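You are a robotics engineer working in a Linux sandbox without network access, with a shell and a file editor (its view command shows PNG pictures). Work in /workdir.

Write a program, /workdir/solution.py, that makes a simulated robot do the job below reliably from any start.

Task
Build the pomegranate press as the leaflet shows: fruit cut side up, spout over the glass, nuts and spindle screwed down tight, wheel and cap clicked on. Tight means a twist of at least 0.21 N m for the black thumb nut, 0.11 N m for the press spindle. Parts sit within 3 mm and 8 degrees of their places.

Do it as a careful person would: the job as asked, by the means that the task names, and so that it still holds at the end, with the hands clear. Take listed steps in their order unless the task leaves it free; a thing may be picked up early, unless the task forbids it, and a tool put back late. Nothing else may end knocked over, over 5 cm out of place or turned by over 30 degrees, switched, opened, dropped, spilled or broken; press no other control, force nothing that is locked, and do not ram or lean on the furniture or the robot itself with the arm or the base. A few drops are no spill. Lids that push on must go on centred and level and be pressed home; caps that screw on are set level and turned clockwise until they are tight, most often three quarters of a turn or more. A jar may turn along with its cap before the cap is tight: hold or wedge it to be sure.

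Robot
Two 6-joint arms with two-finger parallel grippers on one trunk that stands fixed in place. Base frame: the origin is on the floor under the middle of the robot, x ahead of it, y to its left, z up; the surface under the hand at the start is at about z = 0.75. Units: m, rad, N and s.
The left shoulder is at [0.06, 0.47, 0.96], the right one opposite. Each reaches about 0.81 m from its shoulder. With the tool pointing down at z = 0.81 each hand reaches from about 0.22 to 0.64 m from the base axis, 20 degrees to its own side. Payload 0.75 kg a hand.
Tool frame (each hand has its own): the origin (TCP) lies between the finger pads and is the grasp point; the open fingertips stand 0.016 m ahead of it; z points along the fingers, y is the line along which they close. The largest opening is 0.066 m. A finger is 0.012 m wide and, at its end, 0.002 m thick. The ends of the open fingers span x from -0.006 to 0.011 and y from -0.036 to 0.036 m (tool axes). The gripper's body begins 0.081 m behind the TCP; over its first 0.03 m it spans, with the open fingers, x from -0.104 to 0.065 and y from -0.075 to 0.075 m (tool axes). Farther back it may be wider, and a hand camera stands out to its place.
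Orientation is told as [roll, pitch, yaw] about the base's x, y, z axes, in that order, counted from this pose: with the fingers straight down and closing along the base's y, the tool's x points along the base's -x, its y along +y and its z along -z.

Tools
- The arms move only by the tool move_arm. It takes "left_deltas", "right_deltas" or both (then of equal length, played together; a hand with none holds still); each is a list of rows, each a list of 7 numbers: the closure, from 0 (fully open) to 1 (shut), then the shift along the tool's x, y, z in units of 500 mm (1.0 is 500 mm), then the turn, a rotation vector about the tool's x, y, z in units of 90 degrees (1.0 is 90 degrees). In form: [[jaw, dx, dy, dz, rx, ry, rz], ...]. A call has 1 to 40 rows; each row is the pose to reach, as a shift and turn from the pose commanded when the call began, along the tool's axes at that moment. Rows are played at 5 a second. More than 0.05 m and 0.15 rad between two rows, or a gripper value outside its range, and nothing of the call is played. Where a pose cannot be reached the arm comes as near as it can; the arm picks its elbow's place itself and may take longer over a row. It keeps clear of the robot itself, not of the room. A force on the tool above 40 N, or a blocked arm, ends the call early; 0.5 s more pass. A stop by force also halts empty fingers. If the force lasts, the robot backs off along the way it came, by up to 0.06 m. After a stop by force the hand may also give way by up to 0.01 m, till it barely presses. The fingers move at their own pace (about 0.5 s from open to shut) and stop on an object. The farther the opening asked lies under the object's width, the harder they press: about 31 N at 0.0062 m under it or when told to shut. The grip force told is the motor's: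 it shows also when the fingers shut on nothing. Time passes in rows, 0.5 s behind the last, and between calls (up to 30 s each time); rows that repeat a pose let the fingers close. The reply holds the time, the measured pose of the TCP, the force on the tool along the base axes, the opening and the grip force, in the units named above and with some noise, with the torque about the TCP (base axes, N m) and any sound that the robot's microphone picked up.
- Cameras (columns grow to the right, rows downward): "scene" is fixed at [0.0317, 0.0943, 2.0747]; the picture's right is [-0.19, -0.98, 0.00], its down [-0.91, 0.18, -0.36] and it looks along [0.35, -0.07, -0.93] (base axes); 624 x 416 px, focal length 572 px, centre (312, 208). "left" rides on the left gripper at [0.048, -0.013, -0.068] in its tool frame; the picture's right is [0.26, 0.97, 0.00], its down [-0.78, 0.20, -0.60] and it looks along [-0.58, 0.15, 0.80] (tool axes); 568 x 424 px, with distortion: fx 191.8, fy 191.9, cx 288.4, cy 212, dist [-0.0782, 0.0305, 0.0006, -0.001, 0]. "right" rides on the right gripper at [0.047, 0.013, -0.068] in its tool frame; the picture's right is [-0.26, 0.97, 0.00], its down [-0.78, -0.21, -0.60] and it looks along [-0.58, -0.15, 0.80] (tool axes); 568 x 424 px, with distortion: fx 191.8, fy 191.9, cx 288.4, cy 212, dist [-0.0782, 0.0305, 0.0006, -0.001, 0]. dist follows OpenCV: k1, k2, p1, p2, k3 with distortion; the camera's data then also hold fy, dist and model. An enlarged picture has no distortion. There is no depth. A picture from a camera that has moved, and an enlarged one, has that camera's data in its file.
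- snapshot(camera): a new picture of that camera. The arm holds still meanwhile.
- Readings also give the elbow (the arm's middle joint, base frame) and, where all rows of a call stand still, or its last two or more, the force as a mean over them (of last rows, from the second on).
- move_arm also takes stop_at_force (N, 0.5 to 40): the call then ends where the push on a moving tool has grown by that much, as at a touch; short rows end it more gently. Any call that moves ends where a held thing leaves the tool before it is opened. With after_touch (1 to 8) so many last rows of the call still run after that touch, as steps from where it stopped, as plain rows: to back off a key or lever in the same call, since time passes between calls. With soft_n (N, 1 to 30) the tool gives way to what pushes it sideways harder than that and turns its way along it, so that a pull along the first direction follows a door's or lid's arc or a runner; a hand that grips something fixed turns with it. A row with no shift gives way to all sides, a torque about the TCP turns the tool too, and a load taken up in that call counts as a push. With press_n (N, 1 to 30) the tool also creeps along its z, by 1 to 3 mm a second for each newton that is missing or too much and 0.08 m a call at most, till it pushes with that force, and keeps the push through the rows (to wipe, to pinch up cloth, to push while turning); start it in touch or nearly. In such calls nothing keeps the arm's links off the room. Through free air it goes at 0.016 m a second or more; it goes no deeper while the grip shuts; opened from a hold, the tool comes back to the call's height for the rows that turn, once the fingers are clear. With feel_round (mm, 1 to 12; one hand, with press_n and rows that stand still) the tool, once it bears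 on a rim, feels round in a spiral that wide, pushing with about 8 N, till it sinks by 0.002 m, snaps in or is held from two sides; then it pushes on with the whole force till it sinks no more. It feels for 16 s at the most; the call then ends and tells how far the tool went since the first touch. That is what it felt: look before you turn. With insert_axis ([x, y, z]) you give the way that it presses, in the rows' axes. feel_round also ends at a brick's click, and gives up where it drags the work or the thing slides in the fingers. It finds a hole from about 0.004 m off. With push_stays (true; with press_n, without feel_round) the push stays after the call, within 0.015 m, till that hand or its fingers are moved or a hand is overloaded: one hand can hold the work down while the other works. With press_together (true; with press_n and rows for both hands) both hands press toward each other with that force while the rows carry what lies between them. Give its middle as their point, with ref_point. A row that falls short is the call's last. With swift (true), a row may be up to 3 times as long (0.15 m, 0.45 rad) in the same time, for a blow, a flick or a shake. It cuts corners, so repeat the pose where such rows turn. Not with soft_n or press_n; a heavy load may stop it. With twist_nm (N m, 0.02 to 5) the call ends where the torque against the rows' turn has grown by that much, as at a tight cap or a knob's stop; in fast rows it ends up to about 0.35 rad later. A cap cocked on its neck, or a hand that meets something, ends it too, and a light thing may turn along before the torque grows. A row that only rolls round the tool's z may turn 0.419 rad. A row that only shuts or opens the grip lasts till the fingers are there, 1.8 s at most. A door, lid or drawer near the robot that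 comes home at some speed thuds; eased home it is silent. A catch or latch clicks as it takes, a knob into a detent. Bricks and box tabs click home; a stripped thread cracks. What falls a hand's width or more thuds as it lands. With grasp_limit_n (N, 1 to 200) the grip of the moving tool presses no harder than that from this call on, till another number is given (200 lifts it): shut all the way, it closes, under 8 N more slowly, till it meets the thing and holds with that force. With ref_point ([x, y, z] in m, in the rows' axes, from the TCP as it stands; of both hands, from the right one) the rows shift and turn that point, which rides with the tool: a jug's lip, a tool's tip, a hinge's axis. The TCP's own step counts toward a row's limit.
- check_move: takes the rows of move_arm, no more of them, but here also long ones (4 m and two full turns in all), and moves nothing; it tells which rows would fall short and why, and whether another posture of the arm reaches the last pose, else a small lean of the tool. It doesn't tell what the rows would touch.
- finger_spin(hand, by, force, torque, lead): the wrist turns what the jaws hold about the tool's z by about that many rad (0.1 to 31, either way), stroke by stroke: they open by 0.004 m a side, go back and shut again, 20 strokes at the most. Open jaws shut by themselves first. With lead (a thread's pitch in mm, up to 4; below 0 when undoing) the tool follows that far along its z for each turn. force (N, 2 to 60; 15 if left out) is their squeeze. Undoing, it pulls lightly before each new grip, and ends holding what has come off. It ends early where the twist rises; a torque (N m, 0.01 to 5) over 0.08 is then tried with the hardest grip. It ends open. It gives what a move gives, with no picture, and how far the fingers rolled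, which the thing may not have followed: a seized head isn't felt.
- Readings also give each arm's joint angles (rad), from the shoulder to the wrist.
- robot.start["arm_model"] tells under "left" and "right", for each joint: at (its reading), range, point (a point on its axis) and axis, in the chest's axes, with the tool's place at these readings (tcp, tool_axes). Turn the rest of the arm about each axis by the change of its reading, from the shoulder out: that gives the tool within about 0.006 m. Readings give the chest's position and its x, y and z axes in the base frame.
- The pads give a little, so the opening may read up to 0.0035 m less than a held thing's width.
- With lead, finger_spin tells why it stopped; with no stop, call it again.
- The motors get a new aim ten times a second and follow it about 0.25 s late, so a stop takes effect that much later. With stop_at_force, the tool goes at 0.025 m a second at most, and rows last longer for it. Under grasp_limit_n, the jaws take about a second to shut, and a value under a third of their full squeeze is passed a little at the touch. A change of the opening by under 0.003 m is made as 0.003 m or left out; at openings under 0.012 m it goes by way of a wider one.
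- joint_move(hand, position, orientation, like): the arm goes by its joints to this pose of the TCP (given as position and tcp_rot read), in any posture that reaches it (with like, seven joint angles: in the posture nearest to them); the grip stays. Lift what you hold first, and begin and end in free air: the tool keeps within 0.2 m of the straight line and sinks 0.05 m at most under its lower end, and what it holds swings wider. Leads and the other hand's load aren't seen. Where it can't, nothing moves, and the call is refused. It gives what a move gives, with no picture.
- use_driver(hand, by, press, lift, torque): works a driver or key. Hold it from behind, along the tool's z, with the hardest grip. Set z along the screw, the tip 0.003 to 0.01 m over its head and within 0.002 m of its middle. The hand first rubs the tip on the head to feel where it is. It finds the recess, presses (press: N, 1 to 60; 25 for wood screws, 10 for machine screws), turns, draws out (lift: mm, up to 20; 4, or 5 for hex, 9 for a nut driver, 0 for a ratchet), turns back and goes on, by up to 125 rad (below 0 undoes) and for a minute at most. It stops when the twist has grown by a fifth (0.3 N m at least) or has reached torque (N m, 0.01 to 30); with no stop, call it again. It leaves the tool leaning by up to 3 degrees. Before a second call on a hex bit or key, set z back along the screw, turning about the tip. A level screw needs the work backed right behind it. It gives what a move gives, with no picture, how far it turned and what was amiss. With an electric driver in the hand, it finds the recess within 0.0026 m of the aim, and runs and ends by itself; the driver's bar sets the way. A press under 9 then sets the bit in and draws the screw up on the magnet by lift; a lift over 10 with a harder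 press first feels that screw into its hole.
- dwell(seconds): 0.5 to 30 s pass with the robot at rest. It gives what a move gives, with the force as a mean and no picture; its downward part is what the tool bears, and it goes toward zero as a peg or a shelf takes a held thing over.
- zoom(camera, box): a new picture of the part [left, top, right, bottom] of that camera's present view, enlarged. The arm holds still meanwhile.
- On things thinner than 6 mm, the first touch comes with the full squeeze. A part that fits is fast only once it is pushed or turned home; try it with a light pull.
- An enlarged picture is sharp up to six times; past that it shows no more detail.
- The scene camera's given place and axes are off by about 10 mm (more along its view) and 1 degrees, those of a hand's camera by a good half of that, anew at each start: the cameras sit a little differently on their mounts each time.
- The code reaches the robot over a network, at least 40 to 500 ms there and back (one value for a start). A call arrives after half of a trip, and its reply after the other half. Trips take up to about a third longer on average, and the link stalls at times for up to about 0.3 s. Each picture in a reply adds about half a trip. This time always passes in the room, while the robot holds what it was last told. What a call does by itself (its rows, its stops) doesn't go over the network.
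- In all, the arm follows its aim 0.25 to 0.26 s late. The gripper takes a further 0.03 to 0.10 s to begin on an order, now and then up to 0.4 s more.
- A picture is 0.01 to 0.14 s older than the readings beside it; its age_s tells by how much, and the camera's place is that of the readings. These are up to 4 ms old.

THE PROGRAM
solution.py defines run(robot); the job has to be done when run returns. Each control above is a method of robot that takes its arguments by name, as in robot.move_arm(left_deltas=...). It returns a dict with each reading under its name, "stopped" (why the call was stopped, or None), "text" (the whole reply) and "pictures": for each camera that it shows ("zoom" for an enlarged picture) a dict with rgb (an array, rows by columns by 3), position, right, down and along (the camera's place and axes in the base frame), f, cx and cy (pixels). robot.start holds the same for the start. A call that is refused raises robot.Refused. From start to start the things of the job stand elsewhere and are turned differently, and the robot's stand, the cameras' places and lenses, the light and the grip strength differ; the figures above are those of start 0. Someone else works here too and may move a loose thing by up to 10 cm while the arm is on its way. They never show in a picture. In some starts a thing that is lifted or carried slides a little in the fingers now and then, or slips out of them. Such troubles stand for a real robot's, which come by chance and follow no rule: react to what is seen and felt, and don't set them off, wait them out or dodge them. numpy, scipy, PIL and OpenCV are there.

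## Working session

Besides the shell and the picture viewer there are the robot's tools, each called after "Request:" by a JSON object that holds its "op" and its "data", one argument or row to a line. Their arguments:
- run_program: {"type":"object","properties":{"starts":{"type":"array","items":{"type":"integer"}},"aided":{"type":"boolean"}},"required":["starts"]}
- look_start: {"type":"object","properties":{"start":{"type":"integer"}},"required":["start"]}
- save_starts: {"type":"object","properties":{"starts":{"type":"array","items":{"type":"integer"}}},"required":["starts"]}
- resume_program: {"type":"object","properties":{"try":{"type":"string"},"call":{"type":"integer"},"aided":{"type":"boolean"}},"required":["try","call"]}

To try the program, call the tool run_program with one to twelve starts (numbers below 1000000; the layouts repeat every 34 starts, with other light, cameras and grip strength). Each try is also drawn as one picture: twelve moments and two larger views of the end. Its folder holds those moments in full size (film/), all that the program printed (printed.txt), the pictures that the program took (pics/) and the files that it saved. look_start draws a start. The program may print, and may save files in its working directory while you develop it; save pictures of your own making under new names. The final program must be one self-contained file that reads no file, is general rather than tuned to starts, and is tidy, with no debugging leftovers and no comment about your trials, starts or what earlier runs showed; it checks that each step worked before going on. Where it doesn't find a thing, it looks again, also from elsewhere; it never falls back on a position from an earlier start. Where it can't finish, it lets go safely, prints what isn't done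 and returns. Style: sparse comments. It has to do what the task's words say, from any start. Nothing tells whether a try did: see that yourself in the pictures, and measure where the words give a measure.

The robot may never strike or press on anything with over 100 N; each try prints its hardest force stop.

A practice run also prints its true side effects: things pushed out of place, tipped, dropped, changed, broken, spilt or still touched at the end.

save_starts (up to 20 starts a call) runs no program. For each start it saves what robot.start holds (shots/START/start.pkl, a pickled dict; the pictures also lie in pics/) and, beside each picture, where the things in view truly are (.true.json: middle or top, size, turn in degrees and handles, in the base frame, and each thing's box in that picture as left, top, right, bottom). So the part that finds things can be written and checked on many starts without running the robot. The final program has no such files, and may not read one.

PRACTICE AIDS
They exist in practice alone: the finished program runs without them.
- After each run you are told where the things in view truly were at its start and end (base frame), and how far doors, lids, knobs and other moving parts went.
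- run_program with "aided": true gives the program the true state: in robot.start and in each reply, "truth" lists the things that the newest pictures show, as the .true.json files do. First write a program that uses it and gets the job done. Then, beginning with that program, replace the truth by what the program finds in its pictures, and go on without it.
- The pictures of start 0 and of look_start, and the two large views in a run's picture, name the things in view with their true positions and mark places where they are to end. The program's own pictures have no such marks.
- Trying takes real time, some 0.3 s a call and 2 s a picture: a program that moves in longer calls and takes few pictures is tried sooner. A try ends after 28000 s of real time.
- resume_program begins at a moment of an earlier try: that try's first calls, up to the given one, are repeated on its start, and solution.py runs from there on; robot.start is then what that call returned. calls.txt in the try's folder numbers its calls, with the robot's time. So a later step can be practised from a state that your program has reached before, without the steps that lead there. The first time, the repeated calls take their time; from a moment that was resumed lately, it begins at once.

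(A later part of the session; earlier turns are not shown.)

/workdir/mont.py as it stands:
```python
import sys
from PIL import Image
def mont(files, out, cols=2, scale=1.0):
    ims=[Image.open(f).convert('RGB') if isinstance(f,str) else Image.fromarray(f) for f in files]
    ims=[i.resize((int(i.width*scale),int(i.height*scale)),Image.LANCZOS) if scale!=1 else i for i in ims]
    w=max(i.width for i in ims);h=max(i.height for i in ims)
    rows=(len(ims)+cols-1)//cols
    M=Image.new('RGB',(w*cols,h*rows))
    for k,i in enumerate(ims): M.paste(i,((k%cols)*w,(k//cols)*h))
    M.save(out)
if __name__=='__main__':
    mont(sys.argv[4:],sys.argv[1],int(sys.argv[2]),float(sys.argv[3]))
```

Request:
{"op": "run_program", "data": {
  "starts": [2,13,17,19,35,49,50,52,38,40,41,42],
  "aided": true
}}

```text
start 2: the program ran to its end; ended at 1765 s after 1260 calls; force stops 0; side effects: none; picture: runs/044_start2/film.png
truly, at the start (base frame, m): red press base middle [0.474, 0.009, 0.846], turned -89.0 degrees; small juice glass middle [0.629, 0.06, 0.771], turned -80.0 degrees; small steel strainer middle [0.315, -0.006, 0.761], turned -46.0 degrees; steel juice pan middle [0.587, 0.171, 0.76], turned -93.0 degrees; white drain disc middle [0.334, 0.177, 0.754], turned -70.0 degrees; pomegranate half middle [0.399, 0.275, 0.763], turned 23.0 degrees; perforated press basket middle [0.747, 0.257, 0.775], turned -112.0 degrees; black press plate middle [0.582, 0.326, 0.765], turned 13.0 degrees; red crossbar middle [0.406, -0.219, 0.763], turned -90.0 degrees; press column middle [0.519, -0.131, 0.83], turned -86.0 degrees; brass washer middle [0.467, -0.15, 0.77], turned -86.0 degrees; press column middle [0.522, -0.186, 0.83], turned -86.0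 degrees; brass washer middle [0.471, -0.21, 0.77], turned -86.0 degrees; black thumb nut middle [0.621, -0.197, 0.758], turned 131.0 degrees; black thumb nut middle [0.348, -0.159, 0.758], turned -53.0 degrees; press spindle middle [0.594, -0.067, 0.761], turned -51.0 degrees
truly, at the end (base frame, m): red press base middle [0.342, 0.027, 0.846], turned -88.0 degrees; small juice glass middle [0.288, 0.025, 0.787], turned -3.0 degrees; small steel strainer middle [0.287, 0.024, 0.806], turned -29.0 degrees; steel juice pan middle [0.354, 0.028, 0.832], turned -88.0 degrees; white drain disc middle [0.371, 0.029, 0.83], turned -98.0 degrees; pomegranate half middle [0.371, 0.029, 0.848], turned 26.0 degrees; perforated press basket middle [0.37, 0.03, 0.851], turned 151.0 degrees; black press plate middle [0.369, 0.029, 0.877], turned 16.0 degrees; red crossbar middle [0.37, 0.029, 0.919], turned 92.0 degrees; press column middle [0.373, -0.043, 0.836], turned -80.0 degrees; brass washer middle [0.374, -0.043, 0.922], turned -87.0 degrees; press column middle [0.368, 0.101, 0.836], turned -137.0 degrees; brass washer middle [0.367, 0.101, 0.922], turned -110.0 degrees; black thumb nut middle [0.373, -0.043, 0.932], turned 122.0 degrees; black thumb nut middle [0.367, 0.101, 0.932], turned -95.0 degrees; black hand wheel middle [0.37, 0.029, 0.959], turned 10.0 degrees

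start 13: the program ran to its end; ended at 2346 s after 1532 calls; force stops 0; side effects: none; picture: runs/044_start13/film.png
truly, at the start (base frame, m): red press base middle [0.452, 0.081, 0.846], turned -90.0 degrees; small juice glass middle [0.473, 0.275, 0.771], turned -135.0 degrees; small steel strainer middle [0.287, 0.13, 0.761], turned -162.0 degrees; steel juice pan middle [0.63, 0.401, 0.76], turned 76.0 degrees; white drain disc middle [0.322, 0.261, 0.754], turned 133.0 degrees; pomegranate half middle [0.336, 0.354, 0.763], turned 160.0 degrees; perforated press basket middle [0.405, 0.466, 0.775], turned -2.0 degrees; black press plate middle [0.479, 0.369, 0.765], turned -122.0 degrees; red crossbar middle [0.394, -0.135, 0.763], turned -95.0 degrees; press column middle [0.524, -0.066, 0.83], turned -92.0 degrees; brass washer middle [0.471, -0.079, 0.77], turned -92.0 degrees; press column middle [0.523, -0.121, 0.83], turned -92.0 degrees; brass washer middle [0.469, -0.139, 0.77], turned -92.0 degrees; black thumb nut middle [0.28, 0.063, 0.758], turned -102.0 degrees; black thumb nut middle [0.284, -0.043, 0.758], turned 58.0 degrees; press spindle middle [0.608, 0.013, 0.762], turned 64.0 degrees
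truly, at the end (base frame, m): red press base middle [0.308, 0.084, 0.846], turned -89.0 degrees; small juice glass middle [0.253, 0.084, 0.787], turned -148.0 degrees; small steel strainer middle [0.253, 0.084, 0.806], turned -161.0 degrees; steel juice pan middle [0.32, 0.085, 0.832], turned -90.0 degrees; white drain disc middle [0.337, 0.084, 0.83], turned 135.0 degrees; pomegranate half middle [0.337, 0.085, 0.848], turned 148.0 degrees; perforated press basket middle [0.337, 0.084, 0.851], turned -3.0 degrees; black press plate middle [0.337, 0.085, 0.877], turned -120.0 degrees; red crossbar middle [0.337, 0.085, 0.919], turned -89.0 degrees; press column middle [0.336, 0.157, 0.836], turned -145.0 degrees; press column middle [0.338, 0.013, 0.836], turned 24.0 degrees; brass washer middle [0.338, 0.013, 0.922], turned -89.0 degrees; black thumb nut middle [0.335, 0.157, 0.932], turned -101.0 degrees; black thumb nut middle [0.337, 0.013, 0.932], turned 10.0 degrees; press spindle middle [0.337, 0.085, 0.926], turned -88.0 degrees; black hand wheel middle [0.337, 0.085, 0.959], turned 174.0 degrees
Setback with the column: the column does not go into its place

start 17: the program ran to its end; ended at 1138 s after 672 calls; force stops 0; side effects: none; picture: runs/044_start17/film.png
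truly, at the start (base frame, m): red press base middle [0.528, -0.023, 0.846], turned 90.0 degrees; small juice glass middle [0.344, 0.19, 0.771], turned 27.0 degrees; small steel strainer middle [0.302, -0.056, 0.761], turned 179.0 degrees; steel juice pan middle [0.617, 0.201, 0.76], turned 90.0 degrees; white drain disc middle [0.455, 0.209, 0.754], turned 53.0 degrees; pomegranate half middle [0.351, 0.278, 0.763], turned 129.0 degrees; perforated press basket middle [0.692, 0.355, 0.775], turned 108.0 degrees; black press plate middle [0.462, 0.353, 0.765], turned 178.0 degrees; red crossbar middle [0.427, -0.241, 0.763], turned -90.0 degrees; press column middle [0.562, -0.175, 0.83], turned -79.0 degrees; brass washer middle [0.513, -0.2, 0.77], turned -79.0 degrees; press column middle [0.573, -0.229, 0.83], turned -79.0 degrees; brass washer middle [0.525, -0.259, 0.77], turned -79.0 degrees; black thumb nut middle [0.331, -0.36, 0.758], turned 28.0 degrees; black thumb nut middle [0.325, -0.164, 0.758], turned -109.0 degrees; press spindle middle [0.634, -0.252, 0.761], turned 6.0 degrees
truly, at the end (base frame, m): red press base middle [0.393, 0.027, 0.846], turned 93.0 degrees; small juice glass middle [0.448, 0.03, 0.787], turned 57.0 degrees; small steel strainer middle [0.448, 0.03, 0.806], turned -148.0 degrees; steel juice pan middle [0.382, 0.027, 0.832], turned 93.0 degrees; white drain disc middle [0.365, 0.026, 0.83], turned 56.0 degrees; pomegranate half middle [0.365, 0.025, 0.848], turned 133.0 degrees; perforated press basket middle [0.365, 0.025, 0.851], turned 125.0 degrees; black press plate middle [0.364, 0.025, 0.877], turned -179.0 degrees; red crossbar middle [0.364, 0.026, 0.919], turned 93.0 degrees; press column middle [0.361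, 0.098, 0.836], turned -110.0 degrees; brass washer middle [0.366, 0.055, 0.922], turned -64.0 degrees; press column middle [0.368, -0.046, 0.836], turned -81.0 degrees; brass washer middle [0.368, -0.046, 0.922], turned -61.0 degrees; black thumb nut middle [0.331, -0.36, 0.758], turned 28.0 degrees; black thumb nut middle [0.325, -0.164, 0.758], turned -109.0 degrees; press spindle middle [0.634, -0.252, 0.761], turned 6.0 degrees
Setback with the washer: the washer does not sit in the fingers as it should
Setback with the washer: there is no place to put the washer down
Setback with the washer: there is no place to put the washer down
Setback with the washer: there is no place to put the washer down
Setback with the washer: there is no place to put the washer down
Setback with the washer: there is no place to put the washer down
Setback with the washer: there is no place to put the washer down
While standing back: there is no place to put the washer down

start 19: the program ran to its end; ended at 2694 s after 1475 calls; force stops 0; side effects: none; picture: runs/044_start19/film.png
truly, at the start (base frame, m): red press base middle [0.5, -0.007, 0.846], turned -96.0 degrees; small juice glass middle [0.33, 0.056, 0.771], turned 84.0 degrees; small steel strainer middle [0.598, 0.178, 0.761], turned 16.0 degrees; steel juice pan middle [0.467, 0.175, 0.76], turned -88.0 degrees; white drain disc middle [0.33, 0.157, 0.754], turned -152.0 degrees; pomegranate half middle [0.332, 0.243, 0.763], turned 97.0 degrees; perforated press basket middle [0.632, 0.339, 0.775], turned 116.0 degrees; black press plate middle [0.48, 0.325, 0.765], turned -140.0 degrees; red crossbar middle [0.427, -0.22, 0.763], turned -88.0 degrees; press column middle [0.546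, -0.164, 0.83], turned -76.0 degrees; brass washer middle [0.498, -0.192, 0.77], turned -76.0 degrees; press column middle [0.559, -0.218, 0.83], turned -76.0 degrees; brass washer middle [0.513, -0.25, 0.77], turned -76.0 degrees; black thumb nut middle [0.335, -0.006, 0.758], turned 104.0 degrees; black thumb nut middle [0.338, -0.064, 0.758], turned 97.0 degrees; press spindle middle [0.637, -0.001, 0.762], turned 80.0 degrees
truly, at the end (base frame, m): red press base middle [0.349, 0.037, 0.846], turned -85.0 degrees; small juice glass middle [0.295, 0.032, 0.787], turned 77.0 degrees; small steel strainer middle [0.295, 0.032, 0.806], turned 20.0 degrees; steel juice pan middle [0.36, 0.037, 0.832], turned -86.0 degrees; white drain disc middle [0.378, 0.038, 0.83], turned -148.0 degrees; pomegranate half middle [0.377, 0.039, 0.848], turned 104.0 degrees; perforated press basket middle [0.377, 0.038, 0.851], turned 104.0 degrees; black press plate middle [0.378, 0.038, 0.877], turned -136.0 degrees; red crossbar middle [0.378, 0.04, 0.919], turned 95.0 degrees; press column middle [0.383, -0.033, 0.836], turned -78.0 degrees; brass washer middle [0.384, -0.032, 0.922], turned -62.0 degrees; press column middle [0.372, 0.111, 0.836], turned -110.0 degrees; brass washer middle [0.372, 0.111, 0.922], turned -85.0 degrees; black thumb nut middle [0.372, 0.111, 0.932], turned 65.0 degrees; black thumb nut middle [0.383, -0.033, 0.932], turned 88.0 degrees; black hand wheel middle [0.378, 0.04, 0.959], turned -164.0 degrees
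Setback with the spindle: a pose is out of reach
Setback with the spindle: a pose is out of reach
Setback with the spindle: no free way for the right arm

start 35: the program ran to its end; ended at 1991 s after 1284 calls; force stops 0; side effects: none; picture: runs/044_start35/film.png
truly, at the start (base frame, m): red press base middle [0.594, -0.047, 0.846], turned -96.0 degrees; small juice glass middle [0.409, -0.005, 0.771], turned -175.0 degrees; small steel strainer middle [0.323, -0.051, 0.761], turned 116.0 degrees; steel juice pan middle [0.481, 0.162, 0.76], turned -103.0 degrees; white drain disc middle [0.329, 0.133, 0.754], turned 20.0 degrees; pomegranate half middle [0.341, 0.302, 0.763], turned 5.0 degrees; perforated press basket middle [0.54, 0.294, 0.775], turned 107.0 degrees; black press plate middle [0.445, 0.279, 0.765], turned -13.0 degrees; red crossbar middle [0.398, -0.2, 0.763], turned 62.0 degrees; press column middle [0.562, -0.208, 0.83], turned -95.0 degrees; brass washer middle [0.507, -0.219, 0.77], turned -95.0 degrees; press column middle [0.557, -0.263, 0.83], turned -95.0 degrees; brass washer middle [0.503, -0.279, 0.77], turned -95.0 degrees; black thumb nut middle [0.415, -0.327, 0.758], turned -44.0 degrees; black thumb nut middle [0.403, -0.074, 0.758], turned 54.0 degrees; press spindle middle [0.502, -0.39, 0.764], turned -65.0 degrees
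truly, at the end (base frame, m): red press base middle [0.343, -0.033, 0.846], turned -92.0 degrees; small juice glass middle [0.287, -0.032, 0.787], turned 154.0 degrees; small steel strainer middle [0.288, -0.031, 0.806], turned 41.0 degrees; steel juice pan middle [0.355, -0.033, 0.832], turned -92.0 degrees; white drain disc middle [0.372, -0.034, 0.83], turned 33.0 degrees; pomegranate half middle [0.372, -0.034, 0.848], turned 51.0 degrees; perforated press basket middle [0.371, -0.033, 0.851], turned 102.0 degrees; black press plate middle [0.372, -0.035, 0.877], turned 0.0 degrees; red crossbar middle [0.371, -0.034, 0.919], turned 88.0 degrees; press column middle [0.368, -0.106, 0.836], turned -91.0 degrees; brass washer middle [0.374, 0.037, 0.922], turned -93.0 degrees; press column middle [0.374, 0.038, 0.836], turned -115.0 degrees; black thumb nut middle [0.374, 0.038, 0.932], turned -103.0 degrees; black thumb nut middle [0.368, -0.106, 0.932], turned 38.0 degrees; press spindle middle [0.371, -0.034, 0.926], turned 160.0 degrees; black hand wheel middle [0.371, -0.034, 0.959], turned 158.0 degrees
Setback with the strainer: the strainer is not where it was

start 49: the program ran to its end; ended at 2124 s after 1219 calls; force stops 0; side effects: none; picture: runs/044_start49/film.png
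truly, at the start (base frame, m): red press base middle [0.502, 0.2, 0.846], turned -90.0 degrees; small juice glass middle [0.66, 0.317, 0.771], turned -62.0 degrees; small steel strainer middle [0.649, 0.202, 0.761], turned -77.0 degrees; steel juice pan middle [0.509, 0.408, 0.76], turned 77.0 degrees; white drain disc middle [0.335, 0.138, 0.754], turned -59.0 degrees; pomegranate half middle [0.398, 0.54, 0.763], turned 126.0 degrees; perforated press basket middle [0.645, 0.404, 0.775], turned -165.0 degrees; black press plate middle [0.325, 0.401, 0.765], turned 2.0 degrees; red crossbar middle [0.41, -0.035, 0.763], turned -90.0 degrees; press column middle [0.525, 0.042, 0.83], turned -84.0 degrees; brass washer middle [0.474, 0.022, 0.77], turned -84.0 degrees; press column middle [0.531, -0.013, 0.83], turned -84.0 degrees; brass washer middle [0.48, -0.038, 0.77], turned -84.0 degrees; black thumb nut middle [0.298, 0.064, 0.758], turned -4.0 degrees; black thumb nut middle [0.642, 0.072, 0.758], turned 85.0 degrees; press spindle middle [0.573, -0.042, 0.762], turned 105.0 degrees
truly, at the end (base frame, m): red press base middle [0.372, 0.195, 0.846], turned -77.0 degrees; small juice glass middle [0.32, 0.182, 0.787], turned -49.0 degrees; small steel strainer middle [0.318, 0.182, 0.806], turned -50.0 degrees; steel juice pan middle [0.383, 0.198, 0.832], turned -77.0 degrees; white drain disc middle [0.399, 0.201, 0.83], turned -60.0 degrees; pomegranate half middle [0.399, 0.201, 0.848], turned 111.0 degrees; perforated press basket middle [0.4, 0.2, 0.851], turned 162.0 degrees; black press plate middle [0.399, 0.201, 0.877], turned 0.0 degrees; red crossbar middle [0.4, 0.202, 0.919], turned -77.0 degrees; press column middle [0.385, 0.272,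 0.836], turned -99.0 degrees; brass washer middle [0.385, 0.272, 0.922], turned -140.0 degrees; press column middle [0.416, 0.132, 0.836], turned -52.0 degrees; brass washer middle [0.417, 0.132, 0.922], turned -123.0 degrees; black thumb nut middle [0.384, 0.272, 0.932], turned -5.0 degrees; black thumb nut middle [0.416, 0.131, 0.932], turned 26.0 degrees; press spindle middle [0.573, -0.042, 0.762], turned 105.0 degrees
Setback with the glass: the press is not where it was
Setback with the basket: the basket does not sit right
Setback with the spindle: no way is found to bring the spindle to its place
Setback with the spindle: no way is found to bring the spindle to its place
Setback with the spindle: no way is found to bring the spindle to its place
Setback with the spindle: no way is found to bring the spindle to its place
Setback with the spindle: no way is found to bring the spindle to its place
Setback with the spindle: no way is found to bring the spindle to its place
Setback with the spindle: no way is found to bring the spindle to its place

start 50: the program ran to its end; ended at 2223 s after 1112 calls; force stops 0; side effects: none; picture: runs/044_start50/film.png
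truly, at the start (base frame, m): red press base middle [0.476, 0.003, 0.846], turned -90.0 degrees; small juice glass middle [0.493, 0.383, 0.771], turned -78.0 degrees; small steel strainer middle [0.628, -0.03, 0.761], turned 84.0 degrees; steel juice pan middle [0.599, 0.176, 0.76], turned -106.0 degrees; white drain disc middle [0.348, 0.354, 0.754], turned 176.0 degrees; pomegranate half middle [0.36, 0.194, 0.763], turned -172.0 degrees; perforated press basket middle [0.621, 0.307, 0.775], turned -138.0 degrees; black press plate middle [0.324, 0.071, 0.765], turned 18.0 degrees; red crossbar middle [0.376, -0.201, 0.763], turned -82.0 degrees; press column middle [0.545, -0.16, 0.83], turned -90.0 degrees; brass washer middle [0.492, -0.175, 0.77], turned -90.0 degrees; press column middle [0.545, -0.215, 0.83], turned -90.0 degrees; brass washer middle [0.492, -0.235, 0.77], turned -90.0 degrees; black thumb nut middle [0.31, -0.097, 0.758], turned -178.0 degrees; black thumb nut middle [0.648, -0.282, 0.758], turned -92.0 degrees; press spindle middle [0.507, -0.348, 0.764], turned -123.0 degrees
truly, at the end (base frame, m): red press base middle [0.345, 0.043, 0.846], turned -85.0 degrees; small juice glass middle [0.291, 0.039, 0.787], turned -73.0 degrees; small steel strainer middle [0.291, 0.04, 0.806], turned 88.0 degrees; steel juice pan middle [0.357, 0.044, 0.832], turned -85.0 degrees; white drain disc middle [0.374, 0.045, 0.83], turned -179.0 degrees; pomegranate half middle [0.374, 0.047, 0.848], turned -135.0 degrees; perforated press basket middle [0.374, 0.046, 0.851], turned -134.0 degrees; black press plate middle [0.374, 0.046, 0.877], turned 8.0 degrees; red crossbar middle [0.374, 0.047, 0.919], turned 95.0 degrees; press column middle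 [0.38, -0.026, 0.836], turned -78.0 degrees; brass washer middle [0.38, -0.025, 0.922], turned -85.0 degrees; press column middle [0.368, 0.118, 0.836], turned -129.0 degrees; brass washer middle [0.367, 0.118, 0.922], turned -122.0 degrees; black thumb nut middle [0.38, -0.026, 0.932], turned 160.0 degrees; black thumb nut middle [0.367, 0.118, 0.932], turned -83.0 degrees; press spindle middle [0.374, 0.047, 0.926], turned -151.0 degrees

start 52: the program ran to its end; ended at 1907 s after 1346 calls; force stops 1, the hardest at 40 N; side effects: none; picture: runs/044_start52/film.png
truly, at the start (base frame, m): red press base middle [0.502, 0.0, 0.846], turned -90.0 degrees; small juice glass middle [0.325, 0.093, 0.771], turned -108.0 degrees; small steel strainer middle [0.324, -0.015, 0.761], turned 43.0 degrees; steel juice pan middle [0.571, 0.173, 0.76], turned 80.0 degrees; white drain disc middle [0.332, 0.285, 0.754], turned -9.0 degrees; pomegranate half middle [0.581, 0.302, 0.763], turned -86.0 degrees; perforated press basket middle [0.71, 0.298, 0.775], turned 175.0 degrees; black press plate middle [0.638, -0.055, 0.765], turned -15.0 degrees; red crossbar middle [0.426, -0.211, 0.763], turned -89.0 degrees; press column middle [0.557, -0.161, 0.83], turned -92.0 degrees; brass washer middle [0.503, -0.174, 0.77], turned -92.0 degrees; press column middle [0.555, -0.216, 0.83], turned -92.0 degrees; brass washer middle [0.501, -0.234, 0.77], turned -92.0 degrees; black thumb nut middle [0.303, -0.112, 0.758], turned 86.0 degrees; black thumb nut middle [0.631, -0.151, 0.758], turned 147.0 degrees; press spindle middle [0.605, -0.268, 0.762], turned 54.0 degrees
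truly, at the end (base frame, m): red press base middle [0.346, 0.027, 0.846], turned -89.0 degrees; small juice glass middle [0.291, 0.025, 0.787], turned -93.0 degrees; small steel strainer middle [0.291, 0.026, 0.806], turned 69.0 degrees; steel juice pan middle [0.357, 0.027, 0.832], turned -89.0 degrees; white drain disc middle [0.374, 0.027, 0.83], turned -8.0 degrees; pomegranate half middle [0.374, 0.028, 0.848], turned -84.0 degrees; perforated press basket middle [0.373, 0.027, 0.851], turned -152.0 degrees; black press plate middle [0.373, 0.027, 0.877], turned -28.0 degrees; red crossbar middle [0.374, 0.027, 0.919], turned -89.0 degrees; brass washer middle [0.376, -0.045, 0.922], turned -82.0 degrees; brass washer middle [0.373, 0.1, 0.922], turned -112.0 degrees; black thumb nut middle [0.373, 0.1, 0.932], turned 33.0 degrees; black thumb nut middle [0.376, -0.044, 0.932], turned 135.0 degrees; black hand wheel middle [0.374, 0.027, 0.959], turned 160.0 degrees; red centre cap middle [0.374, 0.027, 0.97], turned 175.0 degrees
Setback with the strainer: the strainer is not where it was
Setback with the spindle: a pose is out of reach

start 38: the program ran to its end; ended at 2234 s after 1140 calls; force stops 0; side effects: none; picture: runs/044_start38/film.png
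truly, at the start (base frame, m): red press base middle [0.479, -0.012, 0.846], turned -93.0 degrees; small juice glass middle [0.309, 0.184, 0.771], turned -28.0 degrees; small steel strainer middle [0.322, 0.01, 0.761], turned 88.0 degrees; steel juice pan middle [0.59, 0.162, 0.76], turned -95.0 degrees; white drain disc middle [0.448, 0.35, 0.754], turned -121.0 degrees; pomegranate half middle [0.332, 0.29, 0.763], turned 89.0 degrees; perforated press basket middle [0.467, 0.23, 0.775], turned -179.0 degrees; black press plate middle [0.655, 0.338, 0.765], turned -13.0 degrees; red crossbar middle [0.415, -0.224, 0.763], turned -88.0 degrees; press column middle [0.545, -0.16, 0.83], turned -90.0 degrees; brass washer middle [0.492, -0.175, 0.77], turned -90.0 degrees; press column middle [0.545, -0.215, 0.83], turned -90.0 degrees; brass washer middle [0.492, -0.235, 0.77], turned -90.0 degrees; black thumb nut middle [0.386, 0.124, 0.758], turned 27.0 degrees; black thumb nut middle [0.621, -0.121, 0.758], turned -128.0 degrees; press spindle middle [0.429, -0.349, 0.762], turned 20.0 degrees
truly, at the end (base frame, m): red press base middle [0.346, -0.032, 0.846], turned -93.0 degrees; small juice glass middle [0.292, -0.029, 0.787], turned 43.0 degrees; small steel strainer middle [0.292, -0.029, 0.806], turned -50.0 degrees; steel juice pan middle [0.358, -0.033, 0.832], turned -94.0 degrees; white drain disc middle [0.375, -0.034, 0.83], turned -124.0 degrees; pomegranate half middle [0.374, -0.034, 0.848], turned 131.0 degrees; perforated press basket middle [0.375, -0.034, 0.851], turned -180.0 degrees; black press plate middle [0.374, -0.034, 0.877], turned -2.0 degrees; red crossbar middle [0.374, -0.034, 0.919], turned -93.0 degrees; press column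 middle [0.37, -0.105, 0.836], turned -93.0 degrees; brass washer middle [0.378, 0.038, 0.922], turned -91.0 degrees; press column middle [0.378, 0.038, 0.836], turned -149.0 degrees; brass washer middle [0.37, -0.105, 0.922], turned -93.0 degrees; black thumb nut middle [0.378, 0.038, 0.932], turned 27.0 degrees; black thumb nut middle [0.37, -0.106, 0.932], turned -145.0 degrees; press spindle middle [0.374, -0.034, 0.926], turned 150.0 degrees
Setback with the glass: the strainer is not where it was
Setback with the spindle: no free way for the right arm

start 40: the program ran to its end; ended at 1614 s after 1218 calls; force stops 5, the hardest at 40 N; side effects: none; picture: runs/044_start40/film.png
truly, at the start (base frame, m): red press base middle [0.561, 0.12, 0.846], turned -98.0 degrees; small juice glass middle [0.374, 0.184, 0.771], turned -16.0 degrees; small steel strainer middle [0.331, 0.003, 0.761], turned -77.0 degrees; steel juice pan middle [0.504, 0.331, 0.76], turned -18.0 degrees; white drain disc middle [0.335, 0.284, 0.754], turned -156.0 degrees; pomegranate half middle [0.35, 0.379, 0.763], turned 79.0 degrees; perforated press basket middle [0.48, 0.462, 0.775], turned -104.0 degrees; black press plate middle [0.373, 0.469, 0.765], turned 30.0 degrees; red crossbar middle [0.41, -0.135, 0.763], turned -90.0 degrees; press column middle [0.533, -0.076, 0.83], turned -96.0 degrees; brass washer middle [0.479, -0.086, 0.77], turned -96.0 degrees; press column middle [0.528, -0.131, 0.83], turned -96.0 degrees; brass washer middle [0.473, -0.146, 0.77], turned -96.0 degrees; black thumb nut middle [0.412, 0.086, 0.758], turned 10.0 degrees; black thumb nut middle [0.426, -0.001, 0.758], turned -128.0 degrees; press spindle middle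 [0.639, -0.085, 0.762], turned -41.0 degrees
truly, at the end (base frame, m): red press base middle [0.398, 0.143, 0.846], turned -77.0 degrees; small juice glass middle [0.344, 0.132, 0.787], turned -34.0 degrees; small steel strainer middle [0.344, 0.131, 0.806], turned -94.0 degrees; steel juice pan middle [0.409, 0.146, 0.832], turned -77.0 degrees; white drain disc middle [0.426, 0.149, 0.83], turned 172.0 degrees; pomegranate half middle [0.425, 0.149, 0.848], turned 63.0 degrees; perforated press basket middle [0.425, 0.149, 0.851], turned -103.0 degrees; black press plate middle [0.426, 0.15, 0.877], turned 28.0 degrees; red crossbar middle [0.426, 0.15, 0.919], turned -77.0 degrees; press column middle [0.409, 0.219, 0.836], turned -22.0 degrees; press column middle [0.441, 0.079, 0.836], turned -108.0 degrees; brass washer middle [0.442, 0.08, 0.922], turned -115.0 degrees; black thumb nut middle [0.41, 0.22, 0.932], turned -3.0 degrees; black thumb nut middle [0.441, 0.079, 0.932], turned -128.0 degrees; press spindle middle [0.639, -0.085, 0.762], turned -41.0 degrees; black hand wheel middle [0.312, -0.192, 0.76], turned -98.0 degrees
Setback with the glass: the press is not where it was
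Setback with the crossbar: the left arm was stopped: stopped in row 6 (left hand): the force on the tool passed its limit at 40 N (the readings are from after the stop); the commanded pose is now the measured one
Setback with the crossbar: the left arm was stopped: stopped in row 6 (left hand): the force on the tool passed its limit at 40 N (the readings are from after the stop); the commanded pose is now the measured one
Setback with the crossbar: the left arm was stopped: stopped in row 5 (left hand): the force on the tool passed its limit at 40 N (the readings are from after the stop); the commanded pose is now the measured one
Setback with the crossbar: the left arm was stopped: stopped in row 4 (left hand): the force on the tool passed its limit at 40 N (the readings are from after the stop); the commanded pose is now the measured one
Setback with the crossbar: the left arm was stopped: stopped in row 5 (left hand): the force on the tool passed its limit at 40 N (the readings are from after the stop); the commanded pose is now the measured one
Setback with the spindle: no way is found to bring the spindle to its place
Setback with the spindle: no way is found to bring the spindle to its place
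Setback with the spindle: no way is found to bring the spindle to its place
Setback with the spindle: no way is found to bring the spindle to its place
Setback with the spindle: no way is found to bring the spindle to its place
Setback with the spindle: no way is found to bring the spindle to its place
Setback with the spindle: no way is found to bring the spindle to its place

start 41: the program ran to its end; ended at 2112 s after 1372 calls; force stops 0; side effects: none; picture: runs/044_start41/film.png
truly, at the start (base frame, m): red press base middle [0.52, -0.002, 0.846], turned -99.0 degrees; small juice glass middle [0.301, 0.087, 0.771], turned -47.0 degrees; small steel strainer middle [0.323, 0.193, 0.761], turned 118.0 degrees; steel juice pan middle [0.567, 0.191, 0.76], turned -84.0 degrees; white drain disc middle [0.474, 0.332, 0.754], turned 150.0 degrees; pomegranate half middle [0.431, 0.175, 0.763], turned 177.0 degrees; perforated press basket middle [0.631, 0.347, 0.775], turned -38.0 degrees; black press plate middle [0.33, 0.294, 0.765], turned -58.0 degrees; red crossbar middle [0.437, -0.22, 0.763], turned -74.0 degrees; press column middle [0.593, -0.172, 0.83], turned -75.0 degrees; brass washer middle [0.545, -0.2, 0.77], turned -75.0 degrees; press column middle [0.607, -0.225, 0.83], turned -75.0 degrees; brass washer middle [0.561, -0.258, 0.77], turned -75.0 degrees; black thumb nut middle [0.33, -0.038, 0.758], turned 45.0 degrees; black thumb nut middle [0.323, -0.218, 0.758], turned -102.0 degrees; press spindle middle [0.683, -0.321, 0.766], turned -14.0 degrees
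truly, at the end (base frame, m): red press base middle [0.348, 0.03, 0.846], turned -87.0 degrees; small juice glass middle [0.293, 0.027, 0.787], turned -30.0 degrees; small steel strainer middle [0.293, 0.028, 0.806], turned 121.0 degrees; steel juice pan middle [0.359, 0.031, 0.832], turned -88.0 degrees; white drain disc middle [0.375, 0.032, 0.83], turned 152.0 degrees; pomegranate half middle [0.375, 0.032, 0.848], turned 180.0 degrees; perforated press basket middle [0.376, 0.033, 0.851], turned -32.0 degrees; black press plate middle [0.375, 0.034, 0.877], turned -56.0 degrees; red crossbar middle [0.376, 0.032, 0.919], turned -88.0 degrees; press column middle [0.38, -0.04, 0.836], turned -54.0 degrees; brass washer middle [0.379, -0.04, 0.922], turned -64.0 degrees; press column middle [0.373, 0.104, 0.836], turned -108.0 degrees; black thumb nut middle [0.379, -0.041, 0.932], turned 34.0 degrees; black thumb nut middle [0.373, 0.103, 0.932], turned -160.0 degrees; black hand wheel middle [0.376, 0.032, 0.959], turned 166.0 degrees; red centre cap middle [0.376, 0.032, 0.97], turned -136.0 degrees

start 42: the program ran to its end; ended at 2225 s after 1172 calls; force stops 0; side effects: none; picture: runs/044_start42/film.png
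truly, at the start (base frame, m): red press base middle [0.547, 0.078, 0.846], turned -104.0 degrees; small juice glass middle [0.358, 0.161, 0.771], turned -18.0 degrees; small steel strainer middle [0.358, 0.08, 0.761], turned -69.0 degrees; steel juice pan middle [0.619, 0.339, 0.76], turned 166.0 degrees; white drain disc middle [0.435, 0.269, 0.754], turned 137.0 degrees; pomegranate half middle [0.312, 0.309, 0.763], turned -83.0 degrees; perforated press basket middle [0.466, 0.392, 0.775], turned 135.0 degrees; black press plate middle [0.323, 0.402, 0.765], turned 74.0 degrees; red crossbar middle [0.41, -0.185, 0.763], turned -90.0 degrees; press column middle [0.549, -0.109, 0.83], turned -88.0 degrees; brass washer middle [0.496, -0.126, 0.77], turned -88.0 degrees; press column middle [0.551, -0.164, 0.83], turned -88.0 degrees; brass washer middle [0.498, -0.186, 0.77], turned -88.0 degrees; black thumb nut middle [0.314, -0.046, 0.758], turned 178.0 degrees; black thumb nut middle [0.33, -0.137, 0.758], turned 149.0 degrees; press spindle middle [0.481, -0.228, 0.766], turned -177.0 degrees
truly, at the end (base frame, m): red press base middle [0.35, 0.043, 0.846], turned -94.0 degrees; small juice glass middle [0.295, 0.046, 0.787], turned -20.0 degrees; small steel strainer middle [0.294, 0.047, 0.806], turned -13.0 degrees; steel juice pan middle [0.362, 0.042, 0.832], turned -91.0 degrees; white drain disc middle [0.379, 0.041, 0.83], turned 133.0 degrees; pomegranate half middle [0.379, 0.041, 0.848], turned -86.0 degrees; perforated press basket middle [0.379, 0.041, 0.851], turned 136.0 degrees; black press plate middle [0.379, 0.04, 0.877], turned 71.0 degrees; red crossbar middle [0.379, 0.042, 0.919], turned -94.0 degrees; press column middle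 [0.374, -0.03, 0.836], turned -72.0 degrees; press column middle [0.383, 0.114, 0.836], turned -138.0 degrees; black thumb nut middle [0.383, 0.113, 0.932], turned 163.0 degrees; black thumb nut middle [0.374, -0.031, 0.932], turned 134.0 degrees; press spindle middle [0.379, 0.042, 0.926], turned -91.0 degrees; black hand wheel middle [0.379, 0.042, 0.959], turned 140.0 degrees; red centre cap middle [0.379, 0.042, 0.97], turned 8.0 degrees
```

```bash
cd /workdir && rm -rf runs/044_*/pics; ./S 044 3 | cut -c1-110; for d in runs/044_*; do echo $d $(grep TRACE $d/log.txt | tail -1); done | cut -c15-; cp -r src src_044
```

```text
== 044_start2 FINISHED []  1257 cpu 172 next None felt 1 tries 17
== 044_start13 FINISHED []  1529 cpu 211 next None felt 9 tries 23
   after 637 (column): the column does not go into its place
== 044_start17 FINISHED ['washer', 'nut', 'nut', 'spindle', 'wheel', 'cap']  665 cpu 104 next washer felt 3 tr
   after 623 (washer): the washer does not sit in the fingers as it should
   after 665 (washer): there is no place to put the washer down
   after 665 (washer): there is no place to put the washer down
== 044_start19 FINISHED []  1472 cpu 247 next None felt 5 tries 18
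   after 1119 (spindle): a pose is out of reach
   after 1134 (spindle): a pose is out of reach
   after 1152 (spindle): no free way for the right arm
== 044_start35 FINISHED []  1281 cpu 191 next None felt 3 tries 17
   after 267 (strainer): the strainer is not where it was
== 044_start38 FINISHED []  1137 cpu 158 next None felt 3 tries 18
   after 55 (glass): the strainer is not where it was
   after 866 (spindle): no free way for the right arm
== 044_start40 FINISHED ['spindle', 'wheel', 'cap']  1216 cpu 210 next spindle felt 2 tries 15
   after 177 (glass): the press is not where it was
   after 683 (crossbar): the left arm was stopped: stopped in row 6 (left hand): the force on the tool passed 
   after 711 (crossbar): the left arm was stopped: stopped in row 6 (left hand): the force on the tool passed 
== 044_start41 FINISHED []  1369 cpu 153 next None felt 5 tries 18
== 044_start42 FINISHED []  1169 cpu 195 next None felt 2 tries 17
== 044_start49 FINISHED ['spindle', 'wheel', 'cap']  1217 cpu 208 next spindle felt 2 tries 15
   after 134 (glass): the press is not where it was
   after 429 (basket): the basket does not sit right
   after 1131 (spindle): no way is found to bring the spindle to its place
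== 044_start50 FINISHED []  1109 cpu 137 next None felt 4 tries 17
== 044_start52 FINISHED []  1343 cpu 173 next None felt 4 tries 17
   after 218 (strainer): the strainer is not where it was
   after 1032 (spindle): a pose is out of reach
13 TRACE ba 1,0 | cr -0,1 | di 1,0 | gl -1,-0 | ha -0,1 | pa -0,1 y-1 | pl -0,1 | st -1,-0
17 TRACE ba -1,-0 | cr 0,-0 | di 0,-0 | gl 0,-0 | ha -1,-0 | pa 1,-1 y0 | pl -0,1 | st 0,-0
19 TRACE ba 1,-1 | cr -0,1 | di 2,0 | gl 0,1 | ha 0,-0 | pa 1,-1 y-1 | pl 2,0 | st 0,1
2 TRACE ba -2,-0 | cr -1,-0 | di -1,1 | gl 0,1 | ha -1,1 | pa -1,1 y0 | pl -1,-1 | st 1,-0
35 TRACE ba -1,-1 | cr 0,-0 | di -0,1 | gl 1,-1 | ha -0,1 | pa -0,0 y0 | pl 1,1 | st -0,-0
38 TRACE ba 0,1 | cr 1,-0 | di 0,1 | gl -0,1 | ha 1,-0 | pa 1,1 y-1 | pl 1,-0 | st -0,1
40 TRACE ba 0,-1 | cr -1,0 | di 0,0 | gl -1,-0 | ha 0,-1 | pa -0,-0 y0 | pl -1,0 | st -0,-0
41 TRACE ba -2,-0 | cr -1,-0 | di -1,-1 | gl 0,-0 | ha -1,-1 | pa -0,-0 y-1 | pl -3,-1 | st -1,-0
42 TRACE ba -0,1 | cr -1,0 | di -0,1 | gl 1,-0 | ha -0,1 | pa -1,1 y3 | pl 1,1 | st -0,-1
49 TRACE ba 1,-0 | cr -1,0 | di 0,-1 | gl 1,1 | ha 0,-1 | pa -0,-0 y0 | pl 0,-1 | st 1,-1
50 TRACE ba -0,1 | cr -1,1 | di 1,1 | gl -1,1 | ha -1,1 | pa 0,1 y0 | pl -0,1 | st -2,1
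52 TRACE ba 0,-2 | cr 0,-1 | di 0,-1 | gl 1,-0 | ha -1,-0 | pa 0,-1 y0 | pl 0,-2 | st 0,-0
```

```bash
cd /workdir && for s in 40 49; do awk '/^drag/{p=1} /^plan glass/{p=0} p' runs/044_start$s/log.txt | grep -v '\[k' | sed 's/  */ /g' | cut -c1-120 | awk '!/^ [lr][ei]/ || / w [0-9]\.[0-9] /' | head -32; echo; done; grep -h -A3 hauled runs/044_*/log.txt | grep hauled | sed 's/  */ /g' | awk 'NR%2==0' | tr '\n' ';'
```

```text
drag [(np.float64(0.11), 32, np.float64(1.0)), (np.float64(0.16), 50, np.float64(0.97))]
 sight press score 0.53 n 421 surprise 0.1 [-0.1 0.1 0.4 0. -0. -0.2]
settle 0 [ 0.9 -0.4 -0.6 -0.2 0.3 -0. ]
 sight press score 0.64 n 434 surprise 0.1 [-0.3 -0.3 0.5 -0. 0. 0.1]
settle 0 [-0.2 -0.2 -1.8 -0.2 0.2 0.1]
 left [594.8 189.9 858.2] w 7.7 F [-4.2 1.5 1.7] 
 right [573.5 42.7 909.1] w 7.7 F [-5.9 -5.6 1.9] 
 left [478.2 202.4 859.8] w 7.7 F [13.6 -6.6 -6.4] 
 right [477.8 48.5 908.9] w 7.7 F [15. 14.6 -5.4] 
 left [405.4 221.4 858.1] w 7.7 F [ 2.3 -2.1 -3.5] stopped in row 16 (right hand): the held thing left the tool; the com
 right [394.6 65.2 909.4] w 0.0 F [ 1.2 0.4 -0.3] stopped in row 16 (right hand): the held thing left the tool; the comm
 sight press score 0.21 n 410 surprise 7.7 [14.6 1.8 1.4 -0.4 0.3 7.5]
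TROUBLE the press is not where it was
=== checkpoint 218 cpu 52 next glass
TRACE 
 base 0.14 [1. 0.9 0.3 0. 0. 2.3]
 base anew 0.68 [19.6 5.3 2. 0. 0. 16.1]
 rack 0.60 [-0. 0. 0.6 0. 0. -0. ]

drag [(np.float64(0.11), 32, np.float64(1.0)), (np.float64(0.17), 60, np.float64(0.71))]
 sight press score 0.57 n 414 surprise 0.1 [-0.3 0.2 -0.2 0.1 0.1 -0. ]
settle 1 [-0. 1. 0. 0.1 0. 0.1]
 sight press score 0.65 n 264 surprise 0.3 [ 0.1 -1.3 1. 0. 0. 0.1]
settle 1 [-0.3 -0.1 0.8 0. -0.1 0. ]
 left [534.9 272.9 857.6] w 7.8 F [-6.9 0.1 1.9] 
 right [532. 123.5 921.3] w 7.8 F [ -9.3 -13.2 -0.6] 
 left [387.4 272.4 858. ] w 7.8 F [ 1.9 -2.4 -2.5] stopped in row 33 (right hand): the held thing left the tool; the com
 right [372. 118.4 922.4] w 0.0 F [-1. -1. 0.4] stopped in row 33 (right hand): the held thing left the tool; the comman
 sight press score 0.24 n 428 surprise 12.4 [22.1 1.6 -1.2 0.2 0.1 9.8]
TROUBLE the press is not where it was
=== checkpoint 175 cpu 40 next glass
TRACE 
 base 0.07 [-0.1 -0. -0.4 -0. 0. -0.8]
 base anew 0.67 [23.2 5.1 0.6 0. 0. 17.9]
 rack 0.67 [-0. 0.1 0.2 0. 0. 0. ]
found lying spindle 0.30 [570.4 -12. 756.8] tilt 80
not found spindle False

 hauled [ 0.3 -1.1 0. 0. -0. 1.8]; hauled [-0.1 -1.5 0. 0. 0. 2.2]; hauled [ 1.9 -5. 0. 0. -0. 4.5]; hauled [ 0.1 -2.7 0. -0. -0. 1.8]; hauled [ 0.5 0.8 0. 0. 0. -0.6]; hauled [-1. 1. 0. 0. 0. -1.7]; hauled [-0.2 -1.7 0. -0. -0. 3. ]; hauled [-0.4 0.9 0. 0. 0. -2.1]; hauled [ 2. -4.2 0. 0. 0. 5.1]; hauled [-0. -1.4 0. 0. 0. 1.3];
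```

```bash
cd /workdir && awk '/checkpoint 683/{p=1} /checkpoint 711/{p=0} p' runs/044_start40/log.txt | grep -v '\[k' | sed 's/  */ /g' | cut -c1-100 | tail -16; grep -B6 'passed its limit' runs/044_start52/log.txt | sed 's/  */ /g' | cut -c1-110; python mont.py v/a.png 2 0.45 $(ls runs/044_start40/k/*over.jpg | tail -1) $(ls runs/044_start49/k/*over.jpg | tail -1); grep -h '^stand' runs/044_start40/log.txt runs/044_start49/log.txt
```

```text
 left [ 404.6 -124.8 809.1] w 66.1 F [-6.4 10. 2. ] 
 sight crossbar score 0.69 n 263 surprise 4.0 [-1.1 -0.2 2.4 -0.2 0.2 -0.4]
 left [ 405.5 -125.6 809.6] w 44.1 F [-8.5 10.5 1.5] 
 left [ 404.1 -124.5 798. ] w 44.1 F [0.2 0. 1.5] 
 left [ 404.9 -126.3 798.6] w 44.1 F [-8.7 9.8 2.2] 
settle 1 [-0.5 -0.2 -0.6 -0.2 0. 0.2]
 left [ 402.4 -124.5 776.7] w 44.1 F [-5.7 7.7 3.6] 
 left [ 403.9 -126. 779.3] w 44.1 F [-6.2 9.2 1.2] 
settle 1 [ 0.5 -0.5 0.9 -0.3 -0.4 -0. ]
 left [ 404.1 -126.4 779.5] w 27.3 F [-8.2 8.8 0.5] 
 left [ 402.3 -123.8 779.7] w 27.3 F [ 1.9 -3.8 -6.6] 
 left [ 405. -126.9 790.7] w 27.3 F [ 11.7 -13.8 -8.2] 
settle 1 [-0.9 0.4 0.9 -0.6 -0.4 -0.1]
 vantage 0.69 [ 44. -22. 15.]
 left [ 395.6 -112.9 805.5] w 27.3 F [ 3.1 -4. -2. ] stops so far: 1, the hardest at 40 N | stopped 
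TROUBLE the left arm was stopped: stopped in row 6 (left hand): the force on the tool passed its lim
 right [365.9 27. 979.6] w 24.9 F [-0.6 -3.8 0.4] 
 right [365.9 27.9 979.7] w 24.9 F [-1.8 -6.1 0.1] 
settle 3 [-0.1 -0.3 -1.1 -0.2 0.4 0.3]
 probe over spindle thought [0. 0.1] foot 184.8 TRUE [-1.5 0.5] foot 183 tilt 1 yaw 24.0 F [-1.8 -6.1 0.1]
 right [366.9 29.3 978.5] w 24.9 F [-0.8 -2. 5.5] 
 sink [ 0.9 1.5 8.5 0.5 -0.7 -0.1]
 right [363.8 25.2 950.2] w 24.6 F [ 1.9 2.7 -1.7] the right tool went since the first touch: [-0.0028, -0.003
stand [370. 144.] way ['glass', 'nut', 'cap'] shut []
stand [394. 136.] way ['nut', 'cap'] shut []
stand [394. 136.] way ['cap'] shut []
stand [370. 144.] way [] shut []
stand [378. 192.] way ['disc', 'cap'] shut []
stand [378. 192.] way ['cap'] shut []
stand [378. 192.] way [] shut []
```

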